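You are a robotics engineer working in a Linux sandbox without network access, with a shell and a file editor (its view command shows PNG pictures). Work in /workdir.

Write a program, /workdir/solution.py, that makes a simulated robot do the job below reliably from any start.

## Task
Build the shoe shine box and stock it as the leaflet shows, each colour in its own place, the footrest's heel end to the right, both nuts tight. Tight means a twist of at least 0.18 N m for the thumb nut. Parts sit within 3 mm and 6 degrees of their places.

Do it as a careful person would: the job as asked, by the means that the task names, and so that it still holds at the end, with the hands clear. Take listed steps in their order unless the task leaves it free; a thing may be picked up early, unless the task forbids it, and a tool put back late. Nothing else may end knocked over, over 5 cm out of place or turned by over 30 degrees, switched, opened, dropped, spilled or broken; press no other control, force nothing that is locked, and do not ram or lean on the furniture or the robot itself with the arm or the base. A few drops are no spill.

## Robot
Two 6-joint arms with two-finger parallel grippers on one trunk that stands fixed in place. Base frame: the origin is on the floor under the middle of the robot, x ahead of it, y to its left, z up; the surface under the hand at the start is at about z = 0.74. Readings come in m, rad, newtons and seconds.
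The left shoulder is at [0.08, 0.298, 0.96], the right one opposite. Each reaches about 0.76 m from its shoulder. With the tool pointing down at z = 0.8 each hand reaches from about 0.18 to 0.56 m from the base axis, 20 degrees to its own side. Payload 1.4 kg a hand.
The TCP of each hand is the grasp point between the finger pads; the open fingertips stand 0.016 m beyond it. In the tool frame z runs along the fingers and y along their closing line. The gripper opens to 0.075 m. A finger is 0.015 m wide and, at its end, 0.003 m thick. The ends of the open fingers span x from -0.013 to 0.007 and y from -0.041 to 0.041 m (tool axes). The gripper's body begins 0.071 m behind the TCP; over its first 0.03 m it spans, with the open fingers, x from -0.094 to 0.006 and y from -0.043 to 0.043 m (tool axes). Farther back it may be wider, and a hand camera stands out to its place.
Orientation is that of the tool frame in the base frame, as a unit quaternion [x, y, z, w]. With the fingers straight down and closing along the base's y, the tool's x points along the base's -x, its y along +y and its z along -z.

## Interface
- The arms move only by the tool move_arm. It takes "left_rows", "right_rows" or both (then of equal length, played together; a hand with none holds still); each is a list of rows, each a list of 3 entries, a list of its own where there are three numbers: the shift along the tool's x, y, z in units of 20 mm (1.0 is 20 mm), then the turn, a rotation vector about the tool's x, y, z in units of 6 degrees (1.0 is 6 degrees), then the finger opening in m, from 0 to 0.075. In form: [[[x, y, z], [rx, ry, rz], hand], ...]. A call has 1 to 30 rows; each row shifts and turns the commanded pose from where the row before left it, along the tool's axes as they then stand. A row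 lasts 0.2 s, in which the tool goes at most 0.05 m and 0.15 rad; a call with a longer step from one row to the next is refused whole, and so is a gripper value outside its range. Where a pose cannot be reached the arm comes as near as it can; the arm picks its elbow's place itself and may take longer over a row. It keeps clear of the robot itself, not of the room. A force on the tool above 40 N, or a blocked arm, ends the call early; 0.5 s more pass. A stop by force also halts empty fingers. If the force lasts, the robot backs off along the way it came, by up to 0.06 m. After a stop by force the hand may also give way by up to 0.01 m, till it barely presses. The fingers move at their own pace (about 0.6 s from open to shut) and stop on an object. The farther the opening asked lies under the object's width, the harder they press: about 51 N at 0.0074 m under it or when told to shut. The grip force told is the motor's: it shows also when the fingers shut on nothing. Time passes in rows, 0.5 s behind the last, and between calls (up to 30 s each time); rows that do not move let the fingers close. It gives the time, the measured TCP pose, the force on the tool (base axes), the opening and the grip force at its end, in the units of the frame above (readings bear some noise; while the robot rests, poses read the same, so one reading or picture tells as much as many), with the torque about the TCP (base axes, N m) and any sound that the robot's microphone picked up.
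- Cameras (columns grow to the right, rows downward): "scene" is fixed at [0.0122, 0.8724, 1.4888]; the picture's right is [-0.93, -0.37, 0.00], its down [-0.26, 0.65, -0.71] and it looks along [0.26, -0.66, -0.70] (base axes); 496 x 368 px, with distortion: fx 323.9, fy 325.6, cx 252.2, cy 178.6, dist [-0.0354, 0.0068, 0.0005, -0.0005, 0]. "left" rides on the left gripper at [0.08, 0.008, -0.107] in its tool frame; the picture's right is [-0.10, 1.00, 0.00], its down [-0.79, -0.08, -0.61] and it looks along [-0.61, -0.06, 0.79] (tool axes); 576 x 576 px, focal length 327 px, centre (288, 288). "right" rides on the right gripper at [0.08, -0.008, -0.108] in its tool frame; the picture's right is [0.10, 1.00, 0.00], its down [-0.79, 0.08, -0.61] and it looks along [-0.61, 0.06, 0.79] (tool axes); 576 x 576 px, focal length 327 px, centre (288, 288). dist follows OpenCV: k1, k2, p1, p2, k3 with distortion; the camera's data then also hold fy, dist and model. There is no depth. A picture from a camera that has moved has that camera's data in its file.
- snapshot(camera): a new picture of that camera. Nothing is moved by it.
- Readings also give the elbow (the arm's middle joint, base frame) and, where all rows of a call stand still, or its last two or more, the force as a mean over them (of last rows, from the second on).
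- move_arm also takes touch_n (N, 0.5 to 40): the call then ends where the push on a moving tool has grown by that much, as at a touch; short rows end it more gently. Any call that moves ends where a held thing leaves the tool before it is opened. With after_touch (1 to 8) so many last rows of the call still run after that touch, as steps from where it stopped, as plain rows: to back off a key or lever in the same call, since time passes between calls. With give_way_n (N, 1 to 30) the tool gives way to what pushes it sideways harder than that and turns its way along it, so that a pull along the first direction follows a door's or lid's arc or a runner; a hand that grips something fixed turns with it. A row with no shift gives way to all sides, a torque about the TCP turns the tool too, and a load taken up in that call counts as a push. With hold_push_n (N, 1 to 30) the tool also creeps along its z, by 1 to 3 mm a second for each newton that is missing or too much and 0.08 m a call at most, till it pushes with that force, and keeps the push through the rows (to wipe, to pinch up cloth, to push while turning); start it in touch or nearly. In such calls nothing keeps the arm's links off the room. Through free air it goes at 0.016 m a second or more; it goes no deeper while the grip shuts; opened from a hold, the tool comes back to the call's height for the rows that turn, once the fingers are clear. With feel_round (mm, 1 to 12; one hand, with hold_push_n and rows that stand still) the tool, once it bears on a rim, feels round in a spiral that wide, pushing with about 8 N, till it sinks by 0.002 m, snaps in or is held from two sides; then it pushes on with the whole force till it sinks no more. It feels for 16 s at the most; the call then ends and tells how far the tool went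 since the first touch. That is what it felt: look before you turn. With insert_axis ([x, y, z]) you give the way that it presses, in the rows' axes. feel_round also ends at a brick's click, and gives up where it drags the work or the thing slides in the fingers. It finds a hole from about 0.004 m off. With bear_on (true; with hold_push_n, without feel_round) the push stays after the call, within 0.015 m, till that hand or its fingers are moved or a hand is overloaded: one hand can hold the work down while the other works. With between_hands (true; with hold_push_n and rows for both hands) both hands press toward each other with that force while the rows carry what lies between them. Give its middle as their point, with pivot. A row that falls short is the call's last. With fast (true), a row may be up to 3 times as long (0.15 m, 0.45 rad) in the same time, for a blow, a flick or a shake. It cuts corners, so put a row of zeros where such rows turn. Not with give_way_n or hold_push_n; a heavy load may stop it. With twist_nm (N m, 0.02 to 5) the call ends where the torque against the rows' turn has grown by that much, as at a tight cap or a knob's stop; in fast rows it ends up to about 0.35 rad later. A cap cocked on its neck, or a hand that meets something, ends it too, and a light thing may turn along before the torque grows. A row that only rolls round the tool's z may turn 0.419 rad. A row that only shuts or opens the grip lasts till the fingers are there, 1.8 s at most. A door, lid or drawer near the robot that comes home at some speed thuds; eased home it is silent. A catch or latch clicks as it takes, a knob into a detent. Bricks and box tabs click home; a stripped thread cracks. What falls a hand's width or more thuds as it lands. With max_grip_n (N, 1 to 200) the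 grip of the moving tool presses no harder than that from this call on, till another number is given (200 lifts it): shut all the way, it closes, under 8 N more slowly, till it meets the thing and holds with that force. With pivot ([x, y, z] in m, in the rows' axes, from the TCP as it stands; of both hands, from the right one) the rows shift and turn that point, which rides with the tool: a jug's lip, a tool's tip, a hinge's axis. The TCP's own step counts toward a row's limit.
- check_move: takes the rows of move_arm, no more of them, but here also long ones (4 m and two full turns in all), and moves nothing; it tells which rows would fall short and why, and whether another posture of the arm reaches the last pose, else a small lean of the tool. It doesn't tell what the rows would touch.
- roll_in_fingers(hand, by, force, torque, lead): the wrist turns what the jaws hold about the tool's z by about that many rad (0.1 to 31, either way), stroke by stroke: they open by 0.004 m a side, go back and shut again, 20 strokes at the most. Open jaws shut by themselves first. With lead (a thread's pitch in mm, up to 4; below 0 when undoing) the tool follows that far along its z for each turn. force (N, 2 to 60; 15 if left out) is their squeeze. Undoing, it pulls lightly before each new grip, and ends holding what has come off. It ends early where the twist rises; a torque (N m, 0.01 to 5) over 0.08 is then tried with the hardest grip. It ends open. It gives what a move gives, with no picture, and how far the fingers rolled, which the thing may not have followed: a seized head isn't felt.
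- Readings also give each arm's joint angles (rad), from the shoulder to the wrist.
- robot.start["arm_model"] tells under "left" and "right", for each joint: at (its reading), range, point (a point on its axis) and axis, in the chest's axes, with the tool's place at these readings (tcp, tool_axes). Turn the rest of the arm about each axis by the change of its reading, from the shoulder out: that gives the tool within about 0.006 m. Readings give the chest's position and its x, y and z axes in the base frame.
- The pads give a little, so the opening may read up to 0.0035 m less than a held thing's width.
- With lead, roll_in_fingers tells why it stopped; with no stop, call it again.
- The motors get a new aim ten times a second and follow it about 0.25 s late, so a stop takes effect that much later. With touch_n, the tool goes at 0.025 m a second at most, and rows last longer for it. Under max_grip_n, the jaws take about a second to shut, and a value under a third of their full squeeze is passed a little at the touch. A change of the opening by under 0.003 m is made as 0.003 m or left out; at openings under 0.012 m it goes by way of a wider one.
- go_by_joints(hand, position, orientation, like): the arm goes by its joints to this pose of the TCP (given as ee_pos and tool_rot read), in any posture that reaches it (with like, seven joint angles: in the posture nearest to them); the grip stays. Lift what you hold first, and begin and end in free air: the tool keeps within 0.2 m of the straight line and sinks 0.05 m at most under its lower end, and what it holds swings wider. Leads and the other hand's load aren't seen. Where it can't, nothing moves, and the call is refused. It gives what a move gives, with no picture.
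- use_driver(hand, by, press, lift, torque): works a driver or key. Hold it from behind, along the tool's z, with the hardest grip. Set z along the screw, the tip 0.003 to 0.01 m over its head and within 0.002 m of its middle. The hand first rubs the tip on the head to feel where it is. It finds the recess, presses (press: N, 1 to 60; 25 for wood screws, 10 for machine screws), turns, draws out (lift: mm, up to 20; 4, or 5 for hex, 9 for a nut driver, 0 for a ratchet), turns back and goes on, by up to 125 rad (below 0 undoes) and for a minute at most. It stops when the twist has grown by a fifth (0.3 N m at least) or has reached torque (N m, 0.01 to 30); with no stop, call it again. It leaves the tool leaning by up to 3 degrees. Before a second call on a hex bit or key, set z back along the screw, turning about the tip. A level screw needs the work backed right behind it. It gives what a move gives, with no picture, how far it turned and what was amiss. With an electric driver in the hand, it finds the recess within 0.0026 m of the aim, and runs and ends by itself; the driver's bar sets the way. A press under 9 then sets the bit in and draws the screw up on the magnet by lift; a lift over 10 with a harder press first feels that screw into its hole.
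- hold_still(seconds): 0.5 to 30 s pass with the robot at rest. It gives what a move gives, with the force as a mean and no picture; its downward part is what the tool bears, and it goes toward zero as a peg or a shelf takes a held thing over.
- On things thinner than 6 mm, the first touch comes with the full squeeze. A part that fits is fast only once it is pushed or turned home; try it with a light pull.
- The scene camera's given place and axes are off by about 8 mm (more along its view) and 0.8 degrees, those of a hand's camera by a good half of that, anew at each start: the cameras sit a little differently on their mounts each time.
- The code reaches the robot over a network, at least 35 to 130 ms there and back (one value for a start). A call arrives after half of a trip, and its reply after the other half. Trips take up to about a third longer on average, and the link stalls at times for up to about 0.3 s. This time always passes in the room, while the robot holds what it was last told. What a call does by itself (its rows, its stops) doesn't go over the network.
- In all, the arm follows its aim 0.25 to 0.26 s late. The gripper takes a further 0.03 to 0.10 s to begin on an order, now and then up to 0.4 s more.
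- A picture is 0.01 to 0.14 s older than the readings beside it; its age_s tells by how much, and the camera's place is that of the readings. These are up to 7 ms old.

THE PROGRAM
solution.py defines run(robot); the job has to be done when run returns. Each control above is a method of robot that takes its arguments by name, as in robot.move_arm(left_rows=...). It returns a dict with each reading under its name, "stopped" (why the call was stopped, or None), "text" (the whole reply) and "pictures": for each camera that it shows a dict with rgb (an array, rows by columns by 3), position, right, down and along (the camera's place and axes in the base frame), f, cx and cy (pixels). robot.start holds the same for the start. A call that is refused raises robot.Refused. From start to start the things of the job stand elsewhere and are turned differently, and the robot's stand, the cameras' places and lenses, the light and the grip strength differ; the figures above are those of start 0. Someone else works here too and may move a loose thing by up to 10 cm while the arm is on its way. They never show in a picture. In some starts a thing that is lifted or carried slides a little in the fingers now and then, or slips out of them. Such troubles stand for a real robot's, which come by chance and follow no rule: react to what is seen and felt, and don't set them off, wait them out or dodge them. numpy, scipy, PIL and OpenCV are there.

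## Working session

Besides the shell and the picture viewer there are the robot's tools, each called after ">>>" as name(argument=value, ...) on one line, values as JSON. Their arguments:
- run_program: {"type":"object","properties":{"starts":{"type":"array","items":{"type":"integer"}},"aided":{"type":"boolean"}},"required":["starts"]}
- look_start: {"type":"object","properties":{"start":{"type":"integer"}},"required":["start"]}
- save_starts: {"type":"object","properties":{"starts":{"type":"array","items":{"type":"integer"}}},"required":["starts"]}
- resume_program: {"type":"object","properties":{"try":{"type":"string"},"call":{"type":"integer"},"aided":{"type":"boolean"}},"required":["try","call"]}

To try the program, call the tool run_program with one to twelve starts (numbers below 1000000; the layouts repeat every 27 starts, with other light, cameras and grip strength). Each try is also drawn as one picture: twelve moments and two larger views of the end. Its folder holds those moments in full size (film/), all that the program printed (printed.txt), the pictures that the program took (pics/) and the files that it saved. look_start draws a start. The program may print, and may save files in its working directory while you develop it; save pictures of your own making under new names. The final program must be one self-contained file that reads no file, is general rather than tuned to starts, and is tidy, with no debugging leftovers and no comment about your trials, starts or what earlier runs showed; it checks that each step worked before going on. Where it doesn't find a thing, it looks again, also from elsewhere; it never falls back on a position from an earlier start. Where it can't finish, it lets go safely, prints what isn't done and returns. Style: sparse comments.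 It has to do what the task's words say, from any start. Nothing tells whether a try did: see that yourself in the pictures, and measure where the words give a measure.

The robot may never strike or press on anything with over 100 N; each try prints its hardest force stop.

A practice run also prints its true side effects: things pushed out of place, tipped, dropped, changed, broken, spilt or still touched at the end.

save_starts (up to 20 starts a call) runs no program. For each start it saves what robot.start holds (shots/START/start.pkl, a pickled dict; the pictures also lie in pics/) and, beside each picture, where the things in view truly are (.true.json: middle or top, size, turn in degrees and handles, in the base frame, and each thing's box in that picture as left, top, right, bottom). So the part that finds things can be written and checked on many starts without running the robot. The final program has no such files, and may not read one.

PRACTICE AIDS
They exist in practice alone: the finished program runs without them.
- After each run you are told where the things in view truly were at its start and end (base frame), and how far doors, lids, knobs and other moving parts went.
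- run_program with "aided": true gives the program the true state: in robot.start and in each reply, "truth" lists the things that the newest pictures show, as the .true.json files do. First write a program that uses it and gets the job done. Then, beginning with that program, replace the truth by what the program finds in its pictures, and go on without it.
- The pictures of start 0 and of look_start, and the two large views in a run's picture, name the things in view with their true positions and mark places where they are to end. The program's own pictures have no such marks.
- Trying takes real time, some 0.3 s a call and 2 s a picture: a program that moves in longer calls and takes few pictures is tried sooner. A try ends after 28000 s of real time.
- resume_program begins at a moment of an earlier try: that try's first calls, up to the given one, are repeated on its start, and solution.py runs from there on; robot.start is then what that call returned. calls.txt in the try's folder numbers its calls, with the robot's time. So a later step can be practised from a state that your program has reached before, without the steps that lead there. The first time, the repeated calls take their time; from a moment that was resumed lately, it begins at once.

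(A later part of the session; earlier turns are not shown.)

```bash
cd /workdir && cat src/g_plan.py
```

```text
# ---------------------------------------------------------------- planning

PICK_GAP, FREE_GAP = 0.012, 0.006
Leg = namedtuple('Leg', 'merit arm grasp width skew twin spot taker', defaults=(None, None, (0, 0), np.eye(4), None, None))

# By how many degrees of lean and yaw the jaws may miss being square; shutting them squares the part.
SQUARE, SLIGHT, WIDE = ((0, 0),), ((0, 0), (-5, 0), (5, 0)), tuple(itertools.product((0, -12, 12), (0, -18, 18)))


class Trouble(Exception):
    """A step failed, and may be tried again."""


class Lost(Exception):
    """The job cannot go on."""


def least_gap(points, radii, bodies, cap=0.03):
    """For each row of balls, its distance from the table and the (shape, pose) bodies, up to the cap."""
    gaps = np.minimum(points[..., 2] - TABLE - radii, cap)
    radii = np.broadcast_to(radii, gaps.shape)
    lo, hi = points.min((0, 1)) - cap - radii.max(), points.max((0, 1)) + cap + radii.max()
    for shape, pose in bodies:
        middle, half = apply(pose, shape.middle), (shape.hi - shape.lo) / 2
        if np.all(np.abs(middle - (lo + hi) / 2) < (hi - lo) / 2 + np.abs(pose[:3, :3]) @ half):
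            local = (points - middle) @ pose[:3, :3]
            out = np.maximum(np.abs(local) - half, 0)
            outer = np.sqrt((out * out).sum(-1))
            near = outer - radii < gaps
            if near.any():
                d = shape.distance(local[near] + shape.middle)
                gaps[near] = np.minimum(gaps[near], np.where(d > 0, np.maximum(d, outer[near]), d) - radii[near])
    return gaps.min(1)


def skewed(tools, lean, yaw):
    if not lean and not yaw:
        return tools
    pads, tools = tools[..., :3, 3] + PAD * tools[..., :3, 2], np.array(tools)
    heading = about(2, np.arctan2(tools[..., 1, 1], tools[..., 0, 1]))
    tools[..., :3, :3] = about(2, yaw * DEG) @ heading @ about(1, lean * DEG) @ np.swapaxes(heading, -1, -2) @ tools[..., :3, :3]
    tools[..., :3, 3] = pads - PAD * tools[..., :3, 2]
    return tools


def opening_for(width, gap, skew):
    return min(width + gap + 0.0007 * math.hypot(*skew), OPEN)


@cache
def lookout_grid():
    """Joint angles from which a hand's camera overlooks the table."""
    poses = np.array([frame(R=turn(EZ * swing * DEG)) @ tool_down(out, 0, z, yaw, pitch)
                      for swing in range(-65, 61, 12) for out in (0.17, 0.23, 0.29, 0.35, 0.41, 0.47) for z in (0.0, 0.07)
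                      for yaw in range(-100, 101, 25) for pitch in (0, 12, 24, 36)])
    angles, room = solve_chain(poses)
    return angles[room > 0.1]


@cache
def make_zone(radius_mm, height_mm):
    s = Shape(None)
    s.rod(0, 0, 0, height_mm, radius_mm, ends=(0, 0), weight=0)
    return s.done()


@cache
def make_unseen():
    """Where things may stand before they have been found."""
    s = Shape(None)
    s.block(100, 1000, -900, 900, 740, 895, edges=False)
    s.block(640, 1000, -500, 500, 740, 1010, edges=False)
    s.solid([(x, y, z) for x, y in ((-200, -720), (1000, -390), (1000, -1200), (-200, -1200)) for z in (740, 1700)])
    return s.done()


@cache
def make_fence():
    """What lies beyond the right end of the table, in the aisle's frame."""
    s = Shape(None)
    s.block(-1000, 1000, -1400, -750, 0, 1000, edges=False)
    return s.done()


class Planner(World):
    surveyed, daring, rng = False, False, np.random.default_rng(0)

    def solids(self, *but):
        fence = [(make_fence(), self.aisle)] if self.surveyed else []
        return [(t.shape, t.pose) for t in self.known(*but)] + [(make_trunk(), np.eye(4))] + fence

    def obstacles(self, arm, *but):
        unseen = [] if self.surveyed else [(make_unseen(), np.eye(4))]
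        return self.solids(arm.held, *but) + unseen + self.other(arm).bodies(radius_mm=54)

    def clearance(self, arm, angles, bodies, gap=None):
        """How far the arm, with what it holds, keeps from the bodies at each row of joint angles."""
        T, joints, axes = chain(angles)
        balls = hand_balls(round((arm.gap if gap is None else gap) / MM))
        if arm.held:
            skin = apply(arm.held.local, arm.held.shape.skin[:160])
            balls = np.vstack([balls, np.c_[skin, np.full(len(skin), 2 * MM)]])
        links = [joints[:, 2] + k * (joints[:, 3] - joints[:, 2]) for k in np.linspace(0, 1, 6)] + [joints[:, 4] + MOTOR * axes[:, 4]]
        points = np.concatenate([carried(T, balls[:, :3]), np.stack(links, 1)], 1)
        return least_gap(apply(arm.stand, points), np.r_[balls[:, 3], [0.045] * len(links)], bodies)

    def lifted(self, arm, angles, height):
        """Joint angles that hold the hand higher, tipped outward where it must be."""
        T, axis = raised(arm.tool_at(angles), height), chain(angles)[2][1]
        options, room = arm.solve(np.array([nudged(T, np.r_[0, 0, 0, -axis * tip * DEG]) for tip in range(0, 50, 4)]))
        return np.clip(options[np.argmax(np.minimum(room, 0.04))], *arm.limits(0.02))

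    def route(self, arm, goal, gap, wary=(), margin=0.022):
        """Corners of a free way to the goal's joint angles."""
        start, bodies, rng = arm.angles, self.obstacles(arm) + list(wary), np.random.default_rng(0)
        ends = self.clearance(arm, np.array([start, goal]), bodies, gap)

        def shortfall(vias):
            path = between([start] + vias + [goal])
            way = np.r_[0, np.cumsum(np.linalg.norm(np.diff(chain(path)[0][:, :3, 3], axis=0), axis=1))]
            need = np.minimum(margin, np.minimum(ends[0] + 0.15 * way, ends[1] + 0.15 * (way[-1] - way)) - 0.002)
            return (need - self.clearance(arm, path, bodies, gap)).max()

        def candidates():
            yield []
            lifts = sorted(itertools.product((0, 0.025, 0.05, 0.09, 0.14), repeat=2), key=sum)[1:]
            for a, b in lifts:
                yield [self.lifted(arm, angles, h) for angles, h in ((start, a), (goal, b)) if h]
            for _ in range(120):
                a, b = (self.lifted(arm, angles, rng.uniform(0, 0.15)) for angles in (start, goal))
                middle = np.clip((a + b) / 2 + rng.normal(size=6) * (0.3, 0.25, 0.2, 0.15, 0.1, 0.4), *arm.limits(0.05))
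                yield [a, self.lifted(arm, middle, rng.uniform(0, 0.08)), b]

        best = margin - 0.007, None
        for vias in candidates():
            best = min(best, (shortfall(vias), vias), key=lambda b: b[0])
            if best[0] <= 0:
                break
        if best[1] is None and wary:
            return self.route(arm, goal, gap)
        if best[1] is None:
            raise Trouble(f'no free way for the {arm.name} arm')
        return np.array(best[1] + [goal])

    def lookout(self, arm, points, views, near, face=None):
        """Joint angles from which the points, or their face, are best seen in a way that the views do not yet show."""
        angles = lookout_grid()
        tools = arm.tool_at(angles)
        cameras = tools @ arm.lens
        rays = points - cameras[:, None, :3, 3]
        x, far = rays @ cameras[:, :3, :3], np.linalg.norm(rays, axis=2)
        u, v = (x[..., k] / np.maximum(x[..., 2], 0.01) for k in (0, 1))
        worth = ((np.abs(u) < 0.8) & (v > -0.8) & (v < np.where(np.abs(u) < 0.17 * (not arm.held), 0.25, -0.17))) / np.maximum(far, near) ** 1.5
        if face is not None:
            worth *= (rays @ face / far) ** 2
        for view in views:
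            angle = np.arccos(np.clip((rays * unit(points - view.eye)).sum(2) / far, -1, 1))
            worth *= 1 - view.sees(points, view.robot(), 15) * np.clip(0.95 - angle, 0.3, 1)
        merit = worth.mean(1) * (1 - 0.04 * np.abs(angles - arm.angles).sum(1))
        merit[(tools[:, 0, 3] > 0.5) | (tools[:, 1, 3] * arm.side < 0.0)] = 0
        order = np.argsort(-merit)[:240]
        free = np.minimum(self.clearance(arm, angles[order], self.obstacles(arm), OPEN), 0.025)
        order = order[free >= free.max()][:30]

        def unhidden(k):
            hidden = [shape.hides(apply(inv(T), cameras[k, :3, 3]), apply(inv(T), points), 0) for shape, T in self.other(arm).bodies()]
            return merit[k] * (1 - np.any(hidden, 0).mean())

        return angles[max(order, key=unhidden)]

    def hand_fit(self, arm, part, grips, pose, gap, skews=SQUARE, gone=()):
        """For each of the grips, how well it suits the part at this pose (below zero: not at all), and with which skew and twin."""
        square = pose @ part.twins[:, None] @ grips.grasps
        tools = np.array([skewed(square, *skew) for skew in skews])
        room = np.minimum(arm.solve(tools)[1], arm.solve(raised(tools, 0.03))[1] + 0.03)
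        least_room, least_free = (0.02, -0.0015) if part.holder or self.daring else (0.05, 0.0009)
        merit = np.where((room > least_room) & (np.abs(square[..., 2, 1]) < 0.7), 0.3 + np.minimum(room, 0.3), -1.0)
        bodies = self.solids(part, *gone) + [(part.shape, pose)] * (len(grips.widths) > 1)
        for k, (lean, yaw) in enumerate(skews):
            for width in np.unique(grips.widths):
                balls = hand_balls(round(opening_for(width, gap, (lean, yaw)) / MM))
                for height, worth in ((0, 70), (0.01, 20), (0.035, 20)):
                    ok = (merit[k] > 0) & (grips.widths == width)
                    if ok.any():
                        free = least_gap(carried(raised(tools[k][ok], height), balls[:, :3]), balls[:, 3] * 1.06, bodies, 0.006)
                        merit[k][ok] = np.where(free > least_free, merit[k][ok] + free * worth, -1)
            merit[k] *= 1 - 0.012 * math.hypot(lean, yaw) - 0.001 * (lean ** 2 + yaw ** 2)
        merit = merit.reshape(-1, len(grips.widths))
        return (merit.max(0), *np.divmod(merit.argmax(0), part.folds))

    def free_spots(self, part):
        """Poses in which the part can stand clear of everything else."""
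        gaps, skin = self.floor_plan(part), part.shape.skin
        yaws = np.arange(0, 2 * math.pi / part.folds - 0.01, math.pi / 6)
        poses = np.array([flat(x, y, 0, yaw) for x in np.arange(0.24, 0.64, 0.02) for y in np.arange(-0.5, 0.51, 0.02) for yaw in yaws])
        poses = poses[gaps(carried(poses, skin[:60])).min(1) > 0.014]
        poses[:, 2, 3] = [self.ground(xy) for xy in poses[:, :2, 3]]
        return poses

    def choices(self, part):
        """The grips and skews with which the part may be taken as it lies."""
        if part.holder:
            return Grips(inv(part.local)[None], np.array([part.holder.gap]), np.zeros(1)), SQUARE
        skews = SQUARE if part.folds == ROUND and part.upright else WIDE if part.kind in LOOSE or self.daring else SLIGHT
        return part.usual if part.upright and not self.daring else part.spare, skews

    def ease(self, part, pose, gone=()):
        """How well a hand can take the part at this pose; below zero: not at all."""
        grips, skews = self.choices(part)
        return max(self.hand_fit(arm, part, grips, pose, PICK_GAP, skews, gone)[0].max() for arm in self.arms)

    def blocker(self, part, end):
        """A part that has to be set aside before a hand can take or push this one, or put it at the end."""
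        movable = [p for p in self.known(part) if p in self.parts and (p.seat is None or p.kind in STOCK)]

        def fewest(pose, works):
            middle = apply(pose, part.shape.middle)
            near = sorted(movable, key=lambda p: np.linalg.norm(apply(p.pose, p.shape.skin) - middle - 0.03 * EZ, axis=1).min())[:4]
            return next((gone for n in range(3) for gone in itertools.combinations(near, n) if works(gone)), None)

        gone = fewest(part.pose, lambda gone: self.ease(part, part.pose, gone) > 0)
        if gone is None:
            gone = fewest(part.pose, lambda gone: self.plan_push(part, gone))
        gone = gone or fewest(end, lambda gone: any(self.hand_fit(arm, part, part.usual, end, FREE_GAP, SQUARE, gone)[0].max() > 0 for arm in self.arms))
        return gone[0] if gone else None

    def swings(self, part):
        """Ways to swing a block by a square push near the end of a side: its poses, the spots pushed and the way they face."""
        centre, half = apply(part.pose, part.shape.middle), (part.shape.hi - part.shape.lo) / 2
        sides = (part.pose[:3, :3] * half).T[np.argsort(np.abs(part.pose[2, :3]))[:2]] * (1, 1, 0)
        for (a, b), i, j in itertools.product((sides, sides[::-1]), (1, -1), (1, -1)):
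            face, lever = i * a, j * (b - 0.01 * unit(b))
            pivot = frame(centre - lever * (a @ a + b @ b) / (lever @ lever))
            step = np.sign(cross(face, lever)[2]) * 0.01 / norm(centre + lever - pivot[:3, 3])
            moves = np.array([pivot @ flat(0, 0, 0, k * step) @ inv(pivot) for k in range(-1, 14)])
            for n in range(5, 16, 2):
                yield moves[:n] @ part.pose, carried(moves[:n], (centre + face + lever)[None])[:, 0], moves[:n, :3, :3] @ unit(face)

    def pusher(self, arm, part, bodies, poses, spots, faces):
        """Poses of the shut tool that keep its tip on the spots, and their merit (below zero: none will do)."""
        balls, floor = hand_balls(0), apply(part.pose, part.shape.skin)[:, 2].min()
        tips, rest = balls[balls[:, 2] > 0.012], balls[:, 2] < 0.008
        heading = math.atan2(*(spots[0] - arm.stand[:3, 3])[1::-1]) / DEG
        options = np.array(list(itertools.product((0.02, 0.028, 0.036, 0.044), range(-40, 41, 10), (0, 20, 35, 45, 55, 62, 68, 75), (0, -45, 45, -80, 80))))
        tools = np.array([[tool_down(0, 0, floor + up, heading + yaw, tilt) @ flat(0, 0, -TIP, roll * DEG)] * len(spots)
                          for up, yaw, tilt, roll in options])
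        proud = ((tips[:, :3] - TIP * EZ) @ np.swapaxes(tools[:, 0, :3, :3], 1, 2) @ -faces.T + tips[:, 3:]).max(1)
        tools[..., :2, 3] += (spots + proud[..., None] * faces)[..., :2]
        room = np.minimum(arm.solve(tools)[1].min(1), arm.solve(raised(tools[:, 0], 0.03))[1] + 0.03)
        tipping = options[:, 0] / ((spots[1] - apply(part.pose, part.shape.middle)) @ faces[1])
        free = np.where((room > 0.04) & (tipping < 1.6), 0.004, -1)
        for k in range(0, len(spots), 2):
            if (ok := free > 0).any():
                points = carried(tools[ok, k], balls[:, :3])
                free[ok] = np.min([free[ok], least_gap(points, balls[:, 3], bodies, 0.008) - 0.004,
                                   least_gap(points[:, rest], balls[rest, 3], [(part.shape, poses[k])], 0.004) + 0.0005], 0)
        merit = np.where(free > 0, 1 + np.minimum(room, 0.25) + 60 * free - 0.5 * tipping - 0.001 * np.abs(options[:, 3]), -1)
        return merit.max(), tools[merit.argmax()]

    def plan_push(self, part, gone=()):
        """The arm, tool poses and part poses of a push that makes an awkward block easier to take; None if there is none."""
        if part.holder or part.kind not in LOOSE or (now := self.ease(part, part.pose, gone)) > 0.6:
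            return None
        gaps, options = self.floor_plan(part, *gone), []
        for poses, spots, faces in self.swings(part):
            if gaps(carried(poses[2:], part.shape.skin[:60])).min() > 0.006 and (ease := self.ease(part, poses[-1], gone)) > max(now + 0.2, 0):
                for arm in self.arms:
                    merit, tools = self.pusher(arm, part, self.solids(part, *gone), poses, spots, faces)
                    options += [(2 * ease + merit - 0.01 * len(poses), arm, tools, poses[1:])] if merit > 0 else []
        return max(options, key=lambda option: option[0])[1:] if options else None

    def roomy_spots(self, part):
        spots = self.free_spots(part)
        out = np.min([np.linalg.norm(spots[:, :2, 3] - arm.stand[:2, 3], axis=1) for arm in self.arms], 0)
        cost = 0.5 * np.abs(out - 0.35) + 0.1 * np.linalg.norm(spots[:, :2, 3] - part.pose[:2, 3], axis=1) + self.rng.uniform(0, 0.02, len(spots))
        return spots[np.argsort(cost - np.minimum(self.floor_plan(part)(spots[:, :3, 3]), 0.11))[:20]]

    def lying_spots(self, part):
        """Roomy spots with the part on one of its sides."""
        rests = [frame(R=turn(axis * k * math.pi / 2)) @ frame(-part.shape.middle) for axis in (EX, EY) for k in (1, -1)]
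        return [spot @ raised(rest, -apply(rest, part.shape.skin)[:, 2].min()) for spot in self.roomy_spots(part)[:10] for rest in rests]

    def plan(self, part, end, stops, direct=True):
        """The next leg of the part's way: to the end, to a spot where it is taken anew, or into the other hand."""
        holder, (grips, skews) = part.holder, self.choices(part)
        if holder:
            picks = {arm: (np.array([1.0 if arm is holder else -1.0]), [0], [0]) for arm in self.arms}
        else:
            picks = {arm: self.hand_fit(arm, part, grips, part.pose, PICK_GAP, skews) for arm in self.arms}
        ends = {arm: self.hand_fit(arm, part, part.usual, end, FREE_GAP)[0] - part.usual.costs for arm in self.arms}
        able = [arm for arm in self.arms if picks[arm][0].max() > 0]

        def first_leg(pose, spot):
            legs = [Leg(-9, None)]
            for arm in able:
                (pick, skew, here), (place, _, there) = picks[arm], self.hand_fit(arm, part, grips, pose, FREE_GAP)
                merit = np.where(np.minimum(pick, place) > 0, pick + place - grips.costs, -9)
                k = merit.argmax()
                twin = part.twins[here[k]]
                legs.append(Leg(merit[k], arm, twin @ grips.grasps[k], grips.widths[k], skews[skew[k]], part.twins[there[k]] @ inv(twin), spot))
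            return max(legs, key=lambda leg: leg.merit)

        def second_leg(spot):
            fits = [(self.hand_fit(arm, part, part.usual, spot, PICK_GAP)[0], ends[arm]) for arm in self.arms]
            return max(np.where((pick > 0) & (place + part.usual.costs > 0), pick + place, -9).max() for pick, place in fits)

        def reached(arm, poses, grasps):
            return (arm.solve(poses[:, None, None] @ part.twins[::part.folds // 6 or 1, None] @ grasps)[1] > 0.1).any(1)

        leg = first_leg(end, None) if direct else Leg(-9, None)
        best = leg.merit + 0.5, leg
        if leg.merit > (0 if holder else 1.1):
            return leg
        spots = self.free_spots(part)
        first = second = np.full(len(spots), 9.0)
        for arm in able:
            ok = picks[arm][0] > 0
            first = np.minimum(first, np.where(reached(arm, spots, grips.grasps[ok]), grips.costs[ok], 9).min(1))
        for arm in self.arms:
            ok = ends[arm] + part.usual.costs > 0
            second = np.minimum(second, np.where(reached(arm, spots, part.usual.grasps[ok]), part.usual.costs[ok], 9).min(1, initial=9))
        crowd = np.maximum(0.06 - self.floor_plan(part)(spots[:, :3, 3]), 0)
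        detour = sum(np.linalg.norm(spots[:, :2, 3] - T[:2, 3], axis=1) for T in (part.pose, end))
        order = np.argsort(0.5 * first + second + 6 * crowd + detour + self.rng.uniform(0, 0.25, len(spots)))
        lying = self.lying_spots(part) if holder and self.daring else []
        for k, spot in enumerate([*stops, *spots[order[:24]], *lying]):
            leg = first_leg(spot, spot)
            if leg.merit > -9:
                merit = min(leg.merit + 1.5, second_leg(spot)) + 0.3 * (leg.merit - 1.5) + 0.6 * (k < len(stops))
                best = max(best, (max(merit, -8), leg), key=lambda option: option[0])
        if best[0] <= -8:
            legs = [self.handover(arm, part, grips, picks[arm], skews, ends[self.other(arm)]) for arm in able]
            best = max([best] + [(leg.merit, leg) for leg in legs], key=lambda option: option[0])
        return best[1]

    def handover(self, giver, part, grips, picks, skews, ends):
        """The best leg that holds the part out in the air for the other hand."""
        taker, (pick, skew, here), back = self.other(giver), picks, frame(-0.04 * EZ)
        angles = self.rng.uniform(*giver.limits(0.15), (150000, 6))
        tools = giver.tool_at(angles)
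        ok = (np.abs(tools[:, :3, 3] - (0.38, 0, 0.97)) < (0.13, 0.16, 0.08)).all(1) & (tools[:, 2, 2] < 0.3)
        angles, tools, options = angles[ok][:1200], tools[ok][:1200], []
        gives, takes = (np.argsort(-merit - self.rng.uniform(0, 0.4, len(merit))) for merit in (pick - grips.costs, ends + 0.1 * -part.usual.costs))
        for k in [k for k in gives if pick[k] > 0][:14]:
            grasp, hand = part.twins[here[k]] @ grips.grasps[k], make_hand(round(grips.widths[k] / MM) + 8)
            for j, twin in itertools.product(takes[:16], part.twins[::part.folds // 8 or 1]):
                D, balls = inv(grasp) @ twin @ part.usual.grasps[j], hand_balls(round((part.usual.widths[j] + PICK_GAP) / MM))
                points = carried(raised(np.array([D, D @ back, inv(back) @ D]), 2), balls[:, :3])
                free = least_gap(points, balls[:, 3], [(shape, flat(0, 0, 2)) for shape in (hand, make_stalk())], 0.015).min()
                if free > 0.003:
                    room = np.minimum(np.minimum(taker.solve(tools @ D)[1], taker.solve(tools @ D @ back)[1]), giver.solve(tools @ back)[1])
                    for i in np.argsort(-room)[:3]:
                        if room[i] > 0.1:
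                            merit = pick[k] - grips.costs[k] + 0.5 * ends[j] + 60 * free + 2 * min(room[i], 0.3)
                            options.append((merit, k, grasp, i, D, part.usual.widths[j]))
        fixed = self.solids(part)
        for merit, k, grasp, i, D, width in sorted(options, key=lambda option: -option[0])[:150]:
            pose, theirs = tools[i] @ inv(grasp), taker.solve(np.array([tools[i] @ D, tools[i] @ D @ back]))[0]
            if min(self.clearance(giver, angles[i:i + 1], fixed)[0], self.clearance(taker, theirs, fixed).min(),
                   self.clearance(taker, theirs, giver.bodies(angles[i], 50)[2:]).min(),
                   least_gap(apply(pose, part.shape.skin)[None], np.zeros(1), fixed)[0]) > 0.025:
                return Leg(merit, giver, grasp, grips.widths[k], skews[skew[k]], spot=pose, taker=Leg(merit, taker, grasp @ D, width))
        return Leg(-9, None)

    def box_berth(self):
        """The pose, facing the robot, in which both arms reach the box best."""
        gaps, rim = self.floor_plan(self.box, *self.parts), self.box.shape.skin
        poses = self.aisle @ np.array([flat(x, y, 0, yaw * DEG) for x in np.arange(-0.1, 0.1, 0.005)
                                       for y in np.arange(-0.04, 0.041, 0.01) for yaw in range(-114, -65, 4)])
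        poses = np.concatenate([poses, [self.box.pose]])
        cost = 60 * np.maximum(0.016 - gaps(carried(poses, rim)).min(1), 0) + np.abs(wrap(
            np.arctan2(poses[:, 1, 0], poses[:, 0, 0]) + math.pi / 2)) ** 2
        for arm in self.arms:
            own, far, front = np.moveaxis(carried(poses, np.array([(-0.153, 0, 0), (0.14, -0.03, 0), (0.12, -0.063, 0)]) * (arm.side, 1, 1)), 1, 0)
            own, far = (np.linalg.norm((p - arm.stand[:3, 3])[:, :2], axis=1) for p in (own, far))
            cost += 150 * np.maximum(own - 0.4, 0) ** 2 + 10 * np.maximum(far - 0.5, 0) ** 2 + 100 * np.maximum(0.32 - front[:, 0], 0) ** 2
        cost[-1] -= 0.2
        return poses[cost.argmin()]

    def box_path(self, goal, gaps):
        """Poses through which the box slides to the goal, and how far they keep from other things."""
        rng, rim = np.random.default_rng(0), self.box.shape.skin[:200]
        a = np.r_[self.box.pose[:2, 3], yaw_of(self.box.pose)]
        b = np.r_[goal[:2, 3], a[2] + wrap(yaw_of(goal) - a[2])]
        best = -np.inf, None, None
        for trial in range(400):
            spot = apply(self.aisle, rng.normal(size=3) * (0.03, 0.02, 0))[:2]
            vias = [np.r_[spot, a[2] + k * (b[2] - a[2])] for k in np.sort(rng.choice([0, 0.1, 0.25, 0.75, 0.9, 1], trial % 3, False))]
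            way = between(np.array([a] + vias + [b]) * (1, 1, 0.16), 0.008)
            poses = np.tile(flat(0, 0, TABLE), (len(way), 1, 1))
            poses[:, :2, 3], poses[:, :3, :3] = way[:, :2], about(2, way[:, 2] / 0.16)
            free = gaps(carried(poses, rim)).min(1)
            least = (free + np.maximum(0.015 - free[0] - 0.002 * np.arange(len(free)), 0)).min()
            merit = min(least, 0.016) + 0.1 * np.minimum(free, 0.03).mean() - 0.0001 * len(way)
            best = max(best, (merit, poses, least), key=lambda row: row[0])
        return best[1:]

    def box_grip(self, path):
        """The arm and grasp that take the box farthest along the path, and how far."""
        options, (grasps, widths, costs) = [], self.box.usual
        for arm in self.arms:
            fit = self.hand_fit(arm, self.box, self.box.usual, path[0], PICK_GAP)[0] - costs
            room = arm.solve(path[:, None] @ grasps)[1]
            lasts = np.cumprod(room > 0.08, axis=0).sum(0)
            options += [(lasts[k] / len(path) + 0.2 * fit[k], arm, k, lasts[k]) for k in np.flatnonzero((fit > 0) & (lasts > 1))]
        best = 0, None, None, 0
        for merit, arm, k, lasts in sorted(options, key=lambda o: -o[0])[:40]:
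            if merit > best[0]:
                angles = arm.solve(path[:lasts] @ grasps[k])[0]
                free = np.cumprod(self.clearance(arm, angles, self.solids(self.box, *self.cargo), widths[k]) > 0.008).sum()
                best = max(best, (merit - (lasts - free) / len(path), arm, k, free), key=lambda o: o[0])
        if best[3] < 2:
            raise Trouble('the box cannot be reached')
        return best[1:]
```

```bash
cd /workdir && cat src/i_job.py src/z_run.py
```

```text
# ---------------------------------------------------------------- the job

# The leaflet's steps as (part, x, y, z, yaw, height of the rim that it passes), in the box's frame; in mm and degrees.
STEPS = ([('long divider', 0, 30, 9, 0, 40)] + [('short divider', x, 30, 9, 90, 40) for x in (44.5, -44.5)]
         + [(f'{colour} brush', x, -0.25, 9, 0, 40) for colour, x in (('black', -89.05), ('brown', 0), ('natural', 89.05))]
         + [(name, x, 60.25, 9, 0, 40) for name, x in (('blue carton', -89.05), ('flask', 0), ('green carton', 89.05))]
         + [(f'{colour} jar', x, -63.1, 22, 0, 40) for colour, x in (('black', -75.1), ('brown', -25), ('oxblood', 25), ('neutral', 75.1))]
         + [('black dauber', -119.15, -63.1, 12, 0, 40), ('natural dauber', 119.15, -63.1, 12, 0, 40)]
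         + [('upright', x, 0, 11, 0, 40) for x in (153.2, -153.2)] + [('footrest', 0, 0, 122, 0, 148.8)]
         + [('nut', x, 0, 141, 0, 148.8) for x in (-153.3, 153.3)])
STOCKED = 15
BOARD, PITCH, NUT_GAP = 0.134, 0.001, 0.038


def landings(part, depth):
    """How a part may come to rest over its seat: in it, or if it is a divider, with either end left on the rim."""
    lean = depth / 2 / part.shape.hi[0]
    return np.array([np.eye(4)] + [frame(depth / 2 * EZ, turn(EY * lean * k)) for k in (1, -1) if part.kind in DIVIDERS])


class Job(Handler):
    def error(self, part, goal):
        """Where the part is, as a nudge from its goal; both are in the box's frame."""
        pose = inv(self.box.pose) @ part.pose
        d = offset(pose, goal)
        if part.folds == ROUND:
            d[3:] = cross(EZ, pose[:3, 2]) if pose[2, 2] > 0 else EX
        return d

    def sits(self, part, seat, play=0.0023):
        across, tilt = (play, 4) if part.kind in LOOSE else (0.005, 5)
        up = 0.01 if part.kind == 'nut' else 0.0026 if part.kind in DIVIDERS else 0.005
        errors = [np.abs(self.error(part, goal)) for goal in seat @ part.twins[:2]]
        return any(norm(d[:2]) < across and d[2] < up and d[3:].max() < tilt * DEG for d in errors)

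    def wriggle(self, arm, tool):
        """Circle wider and wider round the pose, bearing lightly on the rim."""
        ring = [shifted(tool, (0.0015 + 0.00016 * a) * turn(EZ * a)[:, 0]) for a in np.linspace(0, 8 * math.pi, 49)]
        self.slide(arm, *ring, tool, pace=0.0044, learn=False)

    def feel_in(self, arm):
        arm.anchor()
        rows = [[[0, 0, 0], [0, 0, 0], arm.opening]] * 3
        self.call('move_arm', **{arm.name + '_rows': rows}, hold_push_n=5, feel_round=3, insert_axis=(-arm.pose[2, :3]).tolist())
        arm.anchor()

    def mates(self, part, goal):
        """The fitted parts on which this one is to sit; they have some play."""
        kinds = {'footrest': ['upright'], 'nut': ['footrest', 'upright']}.get(part.kind, [])
        mates = [p for kind in kinds for p in self.parts if p.kind == kind and p.seat is not None and p.seat[0, 3] * goal[0, 3] >= 0]
        for mate in mates:
            self.put(mate, self.box.pose @ mate.seat, spread(0.2, 0.3, 0.55, 0.6) if mate.kind == 'upright' else spread(1.3, 0.3, 0.2, 0.5), self.box)
        return mates

    def alight(self, part, goal, height, tolerance, beyond):
        """Inch the wrist till the part is in line, then lower it past the height by the shoulder alone."""
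        arm, scale = part.holder, np.array([1, 1, 0 if part.folds == ROUND else 0.7 * part.shape.hi[:2].max()])
        lift, low, before = 0.005, 0.0015, np.zeros(3)
        for left in range(10, -1, -1):
            d, J = self.error(part, goal), np.kron(np.eye(2), self.box.pose[:3, :3].T) @ arm.rates(part.pose[:3, 3])
            above, fall = d[2] - height, J[:, 1] / J[2, 1]
            miss, A = (d - fall * above)[[0, 1, 5]] * scale, (J - np.outer(fall, J[2]))[[0, 1, 5], 3:] * scale[:, None]
            step = -np.linalg.solve(A.T @ A + 1e-4 * np.eye(3), A.T @ miss)
            step *= np.abs(step) * np.linalg.norm(A, axis=0) > tolerance * (1.5 - 0.07 * left)
            log('  inch', miss * 1e3, above * 1e3, step * 1e3)
            stuck = norm(before) > 0.0015 and norm(miss - before) < 0.3 * norm(before)
            low, before = min(above + 0.002, 0.006) if stuck else low, np.zeros(3)
            if left and (norm(miss) > (0.005 if left == 10 else 0.009) or not low < above < low + 0.0085):
                lift = np.clip(lift + 0.5 * (low + 0.0035 - above), 0.003, 0.014)
                self.slide(arm, self.box.pose @ raised(goal, height + lift) @ inv(part.local), learn=False)
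            elif left and step.any():
                before = miss
                self.go(arm, [arm.angles + np.r_[0, 0, 0, np.clip(step, -0.015, 0.015)]], 0.02, learn=False)
            else:
                break
        self.go(arm, [arm.angles - np.eye(6)[1] * max(above + beyond, 0) / J[2, 1]], 0.004, learn=False)

    def put_in(self, part, seat, depth):
        """Lower the held part by depth into its seat in the box, and let go."""
        arm, loose, goal = part.holder, part.kind in LOOSE, seat

        def error():
            return self.error(part, goal)

        def on_rim():
            return depth - 0.003 < error()[2] < depth + 0.005

        def tool(height):
            return self.box.pose @ raised(goal, height) @ inv(part.local)

        def hover():
            return self.lifted(arm, arm.solve(tool(depth + 0.005))[0], 0.024)

        self.travel(arm, hover())
        for attempt in range(5):
            mates = self.mates(part, seat)
            if self.observe(arm, mates) is False:
                self.seek_box()
                raise Trouble('the box had moved')
            if arm.solve(np.array([tool(0), tool(depth)]))[1].min() < 0.01:
                raise Trouble(f'the {part.name} cannot be put in as it is held')
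            self.slide(arm, tool(depth + 0.005))
            self.observe(arm, mates)
            if attempt or part.kind in DIVIDERS:
                log('own', error() * 1e3)
                self.look_across(part, mates)
            if part.kind == 'nut':
                goal = frame(apply(mates[-1].local, STUD) - depth * EZ, seat[:3, :3])
            log('low', error() * 1e3, *[apply(m.local, STUD) * 1e3 for m in mates if m.kind == 'upright'])
            self.alight(part, goal, depth, 0.0012 if loose else 0.00035, 0.007)
            log('tried', error() * 1e3, arm.force)
            if not loose and (on_rim() or part.kind in DIVIDERS + ('footrest',)):
                self.wriggle(arm, tool(depth - 0.007))
                log('wriggled', error() * 1e3, arm.force)
            if on_rim() and part.kind in ('jar', 'dauber', 'upright', 'footrest'):
                self.feel_in(arm)
                log('felt', error() * 1e3, arm.force)
            if loose and error()[2] < depth - 0.003:
                self.slide(arm, tool(0.005), pace=0.008, learn=False)
                self.observe(arm)
                if error()[2] < 0.01:
                    self.alight(part, goal, 0, 0.0007, 0.003)
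            for sink in (0.004, 0.025):
                if 0.002 + 0.1 * sink < error()[2] < depth - 0.003:
                    self.slide(arm, tool(-sink), pace=0.008, learn=False)
                    log('down', error() * 1e3, arm.force)
            arm.anchor()
            self.loosen(self.box, spread(0.4, 0, 0, 0.15))
            self.loosen_in_hand(part, 1 if part.kind in DIVIDERS else 0.4)
            self.observe(arm, mates, strained=True)
            log('seen', error() * 1e3)
            if error()[2] < (0.004 if loose else max(0.004, 0.4 * depth)) and norm(error()[:2]) < 0.004:
                return self.release(part, self.box, self.box.pose @ goal @ landings(part, depth))
            if part.kind == 'nut' and abs(error()[2] - depth) < 0.004:
                self.touch(part, mates[-1], STUD)
                log('touched', error() * 1e3)
            self.slide(arm, raised(arm.pose, max(0.008, depth + 0.005 - error()[2])), arm.tool_at(hover()), pace=0.012, learn=False)
        raise Trouble(f'the {part.name} does not go in')

    def take(self, part, end, stops, direct):
        """Plan the next leg, with smaller margins if need be, and have the part in hand for it; None if it had to be pushed first."""
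        for self.daring in (False, True):
            push = self.plan_push(part)
            leg = push or self.plan(part, end, stops, direct)
            self.daring = False
            if push:
                log('PUSH', part.name, push[0].name, push[1][0, :3, 3] * 1e3, push[0].solve(push[1][0])[0] / DEG, offset(push[2][-1], push[2][0]) * 1e3)
                return self.push(part, *push)
            if leg.arm:
                log('PLAN', part.name, leg.merit, leg.arm.name, leg.grasp[:3, 3] * 1e3, leg.width * 1e3, math.acos(-leg.grasp[2, 2]) / DEG, leg.skew, leg.spot is not None and leg.spot[:3, 3] * 1e3, leg.taker is not None)
                if not part.holder:
                    self.pick(part, leg)
                return leg
            log('PLAN none')
        if not part.holder:
            self.lose(part)
        raise Trouble(f'the {part.name} cannot be reached')

    def set_aside(self, part):
        """Bring the part one leg nearer to a roomy spot; tells whether it is there."""
        if part.local is None:
            self.seek(part)
        spots = self.roomy_spots(part)
        leg = self.take(part, spots[0], spots, False)
        if not leg:
            return False
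        if leg.taker:
            return self.hand_over(part, leg)
        self.put_down(part, leg.spot @ leg.twin)
        return part.local is not None

    def advance(self, part, seat, depth, direct):
        """Bring the part one leg nearer to its seat; tells whether it is there."""
        if part.local is None:
            self.seek(part)
        if not part.holder:
            if self.sits(part, seat):
                self.put(part, part.pose, part.doubt(0.7, 0.7, 0.7, 0.7), self.box)
                part.seat = seat
                return True
            if norm(offset(self.box.pose, self.berth) * (1, 1, 0, 0, 0, 0.2)) > 0.03:
                return self.persist('moving the box', lambda _: self.move_box())
            if blocker := self.blocker(part, self.box.pose @ seat):
                return self.persist(f'setting the {blocker.name} aside', lambda _: self.set_aside(blocker))
        x, stops = seat[0, 3], []
        if part.kind == 'upright' and x > 0 and part.parent is not self.box:
            stops = [flat(-x, 0, seat[2, 3])]
        if part.kind == 'nut' and part.pose[2, 3] < TABLE + 0.1:
            stops = [flat(u, 0, BOARD + 0.0078) for u in (0, -0.05)]
        leg = self.take(part, self.box.pose @ seat, [self.box.pose @ stop for stop in stops], direct or not part.holder)
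        if not leg:
            return False
        if leg.taker:
            self.hand_over(part, leg)
        elif leg.spot is None:
            self.put_in(part, seat @ leg.twin, depth)
            log('RESULT', part.name, part.local is not None and self.error(part, seat @ leg.twin) * 1e3)
        elif part.kind == 'upright' and leg.spot[2, 3] > TRAY + 0.003:
            self.put_in(part, stops[0] @ leg.twin, depth)
        else:
            self.put_down(part, leg.spot @ leg.twin)

    def persist(self, what, action, most=16):
        """Repeat an action till it tells that it is done, getting over troubles on the way."""
        troubles = 0
        for _ in range(most):
            try:
                if action(troubles):
                    return
            except (Trouble, ValueError, self.robot.Refused):
                log('TROUBLE', what, excuse())
                troubles += 1
                self.regain()
        raise Lost(f'{what} failed again and again')

    def open_steps(self, count=len(STEPS)):
        steps = [(name, flat(x * MM, y * MM, z * MM, yaw * DEG), (rim - z) * MM) for name, x, y, z, yaw, rim in STEPS[:count]]
        return [step for step in steps if not any(np.array_equal(p.seat, step[1]) and (p.kind != 'nut' or p.tight) for p in self.parts)]

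    def install(self, name, seat, depth):
        end = apply(self.box.pose, seat[:3, 3])
        part = min((p for p in self.parts if p.name == name and p.seat is None), key=lambda p: 9 if p.local is None else norm(p.pose[:3, 3] - end))
        self.persist(f'fitting the {name}', lambda troubles: self.advance(part, seat, depth, troubles % 3 < 2) and (name != 'nut' or self.tighten(part)))
        save(f's{CALLS[0]}', self)

    def stroke(self, nut):
        """The arm that turns the nut farthest in one go, and the poses of its tool on the way."""
        best, middle = (0, None, None), np.r_[nut.pose[:2, 3], TABLE + BOARD + 0.012]
        bodies = self.solids(nut)
        for arm, lean in itertools.product(self.arms, range(7)):
            base = frame(middle, turn(unit(cross(middle - arm.stand[:3, 3], EZ)) * lean * DEG))
            tools = np.array([base @ tool_down(0, 0, PAD, -yaw) for yaw in range(0, 720, 10)])
            angles, room = arm.solve(tools)
            fine = (np.minimum(room, arm.solve(raised(tools, 0.009))[1]) > 0.025) & (np.diff(angles[:, 5], prepend=-9) > 0)
            fine &= self.clearance(arm, angles, bodies, 0.026) > 0.0005
            free = self.clearance(arm, angles, bodies, NUT_GAP) > 0.001
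            for k in np.flatnonzero(fine[:36] & free[:36]):
                n = np.cumprod(fine[k:k + 19]).sum()
                best = max(best, (n + 3 * free[k + n - 1] + room[k:k + n].min() - 0.3 * lean ** 2, arm, tools[k:k + n]), key=lambda b: b[0])
        if best[0] < 5:
            raise Trouble('the nut cannot be reached')
        return best[1:]

    def nut_height(self, arm, nut):
        """Look at the nut on its stud; tells how far it is above the footrest."""
        view, mates = self.picture(arm), self.mates(nut, nut.seat)
        if self.track(view, self.box, 0.45, spread(2, 0, 0, 1)) is False:
            self.seek_box()
            raise Trouble('the box had moved')
        self.track(view, mates[0])
        hole = mates[0].pose @ flat(nut.seat[0, 3], 0, 0.012)
        self.put(nut, raised(hole, 0.003), spread(0.7, 4, 0.6, 0), self.box)
        if self.track(view, nut, 0.45) is False:
            self.lose(nut)
            raise Trouble('the nut is not on its stud')
        log('nut at', offset(nut.pose, hole) * 1e3)
        return nut.pose[2, 3] - hole[2, 3]

    def snug(self, arm, nut):
        """Turn on in small steps with a firm grip; tells whether the nut got tight."""
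        arm.grip(0, max_grip_n=200)
        axis, start, lead, twists = frame(nut.pose[:3, 3]), arm.pose, arm.q + arm.trim(arm.q) - arm.angles, [0]
        for k in range(1, 14):
            angles, room = arm.solve(axis @ flat(0, 0, 0, -0.045 * k) @ inv(axis) @ start)
            if room < 0.01 or arm.send([angles + lead] * 3):
                break
            twists.append(arm.twist)
            log('snug', offset(arm.pose, start) * 1e3, (arm.aim - arm.q) * 1e3, arm.twist * 1e3, arm.force)
            if twists[-1] > 0.37 and sum(twists[-2:]) > 0.68:
                return True
        return False

    def tighten(self, nut):
        arm, tools = self.stroke(nut)
        log('stroke', arm.name, len(tools), math.acos(-tools[0][2, 2]) / DEG)
        self.park(self.other(arm))
        before = nut.pose[:3, 3]
        self.travel(arm, self.lifted(arm, arm.solve(tools[0])[0], 0.035), NUT_GAP)
        height = self.nut_height(arm, nut)
        tools = frame((nut.pose[:3, 3] - before) * (1, 1, 0)) @ tools
        self.slide(arm, raised(tools[0], 0.018), tools[0], pace=0.012)
        for k in range(500 // len(tools)):
            arm.grip(0, max_grip_n=20)
            if abs(arm.gap - 0.026) > 0.004:
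                raise Trouble('the nut was missed')
            stopped = arm.glide(arm.line(*raised(tools[1:], -0.003)), 0.044, learn=False, twist_nm=0.15)
            reached = min(range(len(tools)), key=lambda i: abs(offset(arm.pose, tools[i])[5]))
            height -= PITCH * reached / 36
            log('turned', k, reached, height * 1e3, arm.gap * 1e3, offset(arm.pose, tools[reached]) * 1e3, arm.twist * 1e3)
            if stopped and height > 0.003 and self.nut_height(arm, nut) > 0.004:
                # It binds above the footrest: ease it back rather than force the thread.
                arm.glide(arm.line(*tools[reached::-1]), 0.03, learn=False)
            elif stopped and self.snug(arm, nut):
                arm.anchor()
                arm.grip(NUT_GAP)
                self.rise(arm, 0.035)
                log('TIGHT')
                nut.tight = self.nut_height(arm, nut) < 0.004
                return nut.tight
            elif stopped:
                arm.anchor()
            arm.grip(NUT_GAP)
            reached = min(range(len(tools)), key=lambda i: abs(offset(arm.pose, tools[i])[5]))
            self.slide(arm, *raised(tools[reached:0:-1], 0.009), tools[0], pace=0.044)
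        raise Trouble('the nut does not get tight')

    def inspect(self):
        """Look the stock over, and mark what no longer sits in its place."""
        views, seated = [], [p for p in self.parts if p.seat is not None and p.kind in STOCK]
        for arm in self.arms:
            self.overlook(arm, patch(self.box.pose, *sorted((0.03 * arm.side, -0.14 * arm.side)), -0.08, 0.08, 0.04), views, 2, 0.22)
        if not self.track(views[-1], self.box, 0.45):
            return self.seek_box()
        for part in seated:
            self.loosen(part, part.doubt(1.5, 0.5, 0.5, 2))
        self.revisit(views, lambda view: [self.box] + seated)
        for part in seated:
            match = Match(self.best_views(part, part.pose, views, 3), part.shape, part.pose, part.doubt(0.5, 0.5, 0.5, 0.5), self.screens(part))
            log('INSPECT', part.name, f'{match.quality:.2f} n {match.count:.0f}', min((self.error(part, part.seat @ t) for t in part.twins), key=norm) * 1e3)
            if match.quality < 0.35 and match.count > 30:
                self.lose(part)
            elif not self.sits(part, part.seat, 0.0026):
                part.seat = None
        return True

    def complete(self, count):
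        """Do what is open of the first steps; tells whether a look afterwards finds them all done."""
        while steps := self.open_steps(count):
            self.install(*steps[0])
        return self.inspect() and not self.open_steps(count)

    def work(self):
        self.persist('looking round', lambda _: self.survey())
        self.persist('moving the box', lambda _: self.move_box())
        save('box', self)
        self.persist('stocking the box', lambda _: self.complete(STOCKED), 5)
        self.persist('fitting the footrest', lambda _: self.complete(len(STEPS)), 5)

    def let_go(self, arm):
        """Lower what the hand holds till it touches something, and open the fingers."""
        path, gap = arm.line(raised(arm.pose, TABLE - arm.pose[2, 3])), arm.gap
        free = np.cumprod(self.clearance(arm, path, self.obstacles(arm)) > 0).sum()
        arm.glide(path[:free + 1], 0.012)
        arm.grip(gap + PICK_GAP)
        self.lose(arm.held)
        arm.glide(arm.line(arm.tool_at(self.lifted(arm, arm.angles, 0.06))), 0.015)

    def wind_up(self):
        """Put down what is still held, and take both hands clear."""
        for part in [arm.held for arm in self.arms if arm.held]:
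            with suppress(Lost):
                self.persist('putting down', lambda _: not part.holder or self.set_aside(part), 4)
        for arm in self.arms:
            if arm.held:
                self.let_go(arm)
            with suppress(Lost):
                self.persist('drawing back', lambda _: self.park(arm) or True, 4)


def run(robot):
    job = Job(robot)
    try:
        job.work()
    except Lost as reason:
        print(f'Stopped: {reason}.')
    job.wind_up()
    left = [name for name, _, _ in job.open_steps()]
    print('Not done: ' + ', '.join(left) + '.' if left else 'The box is built and stocked, and both nuts are tight.')
```

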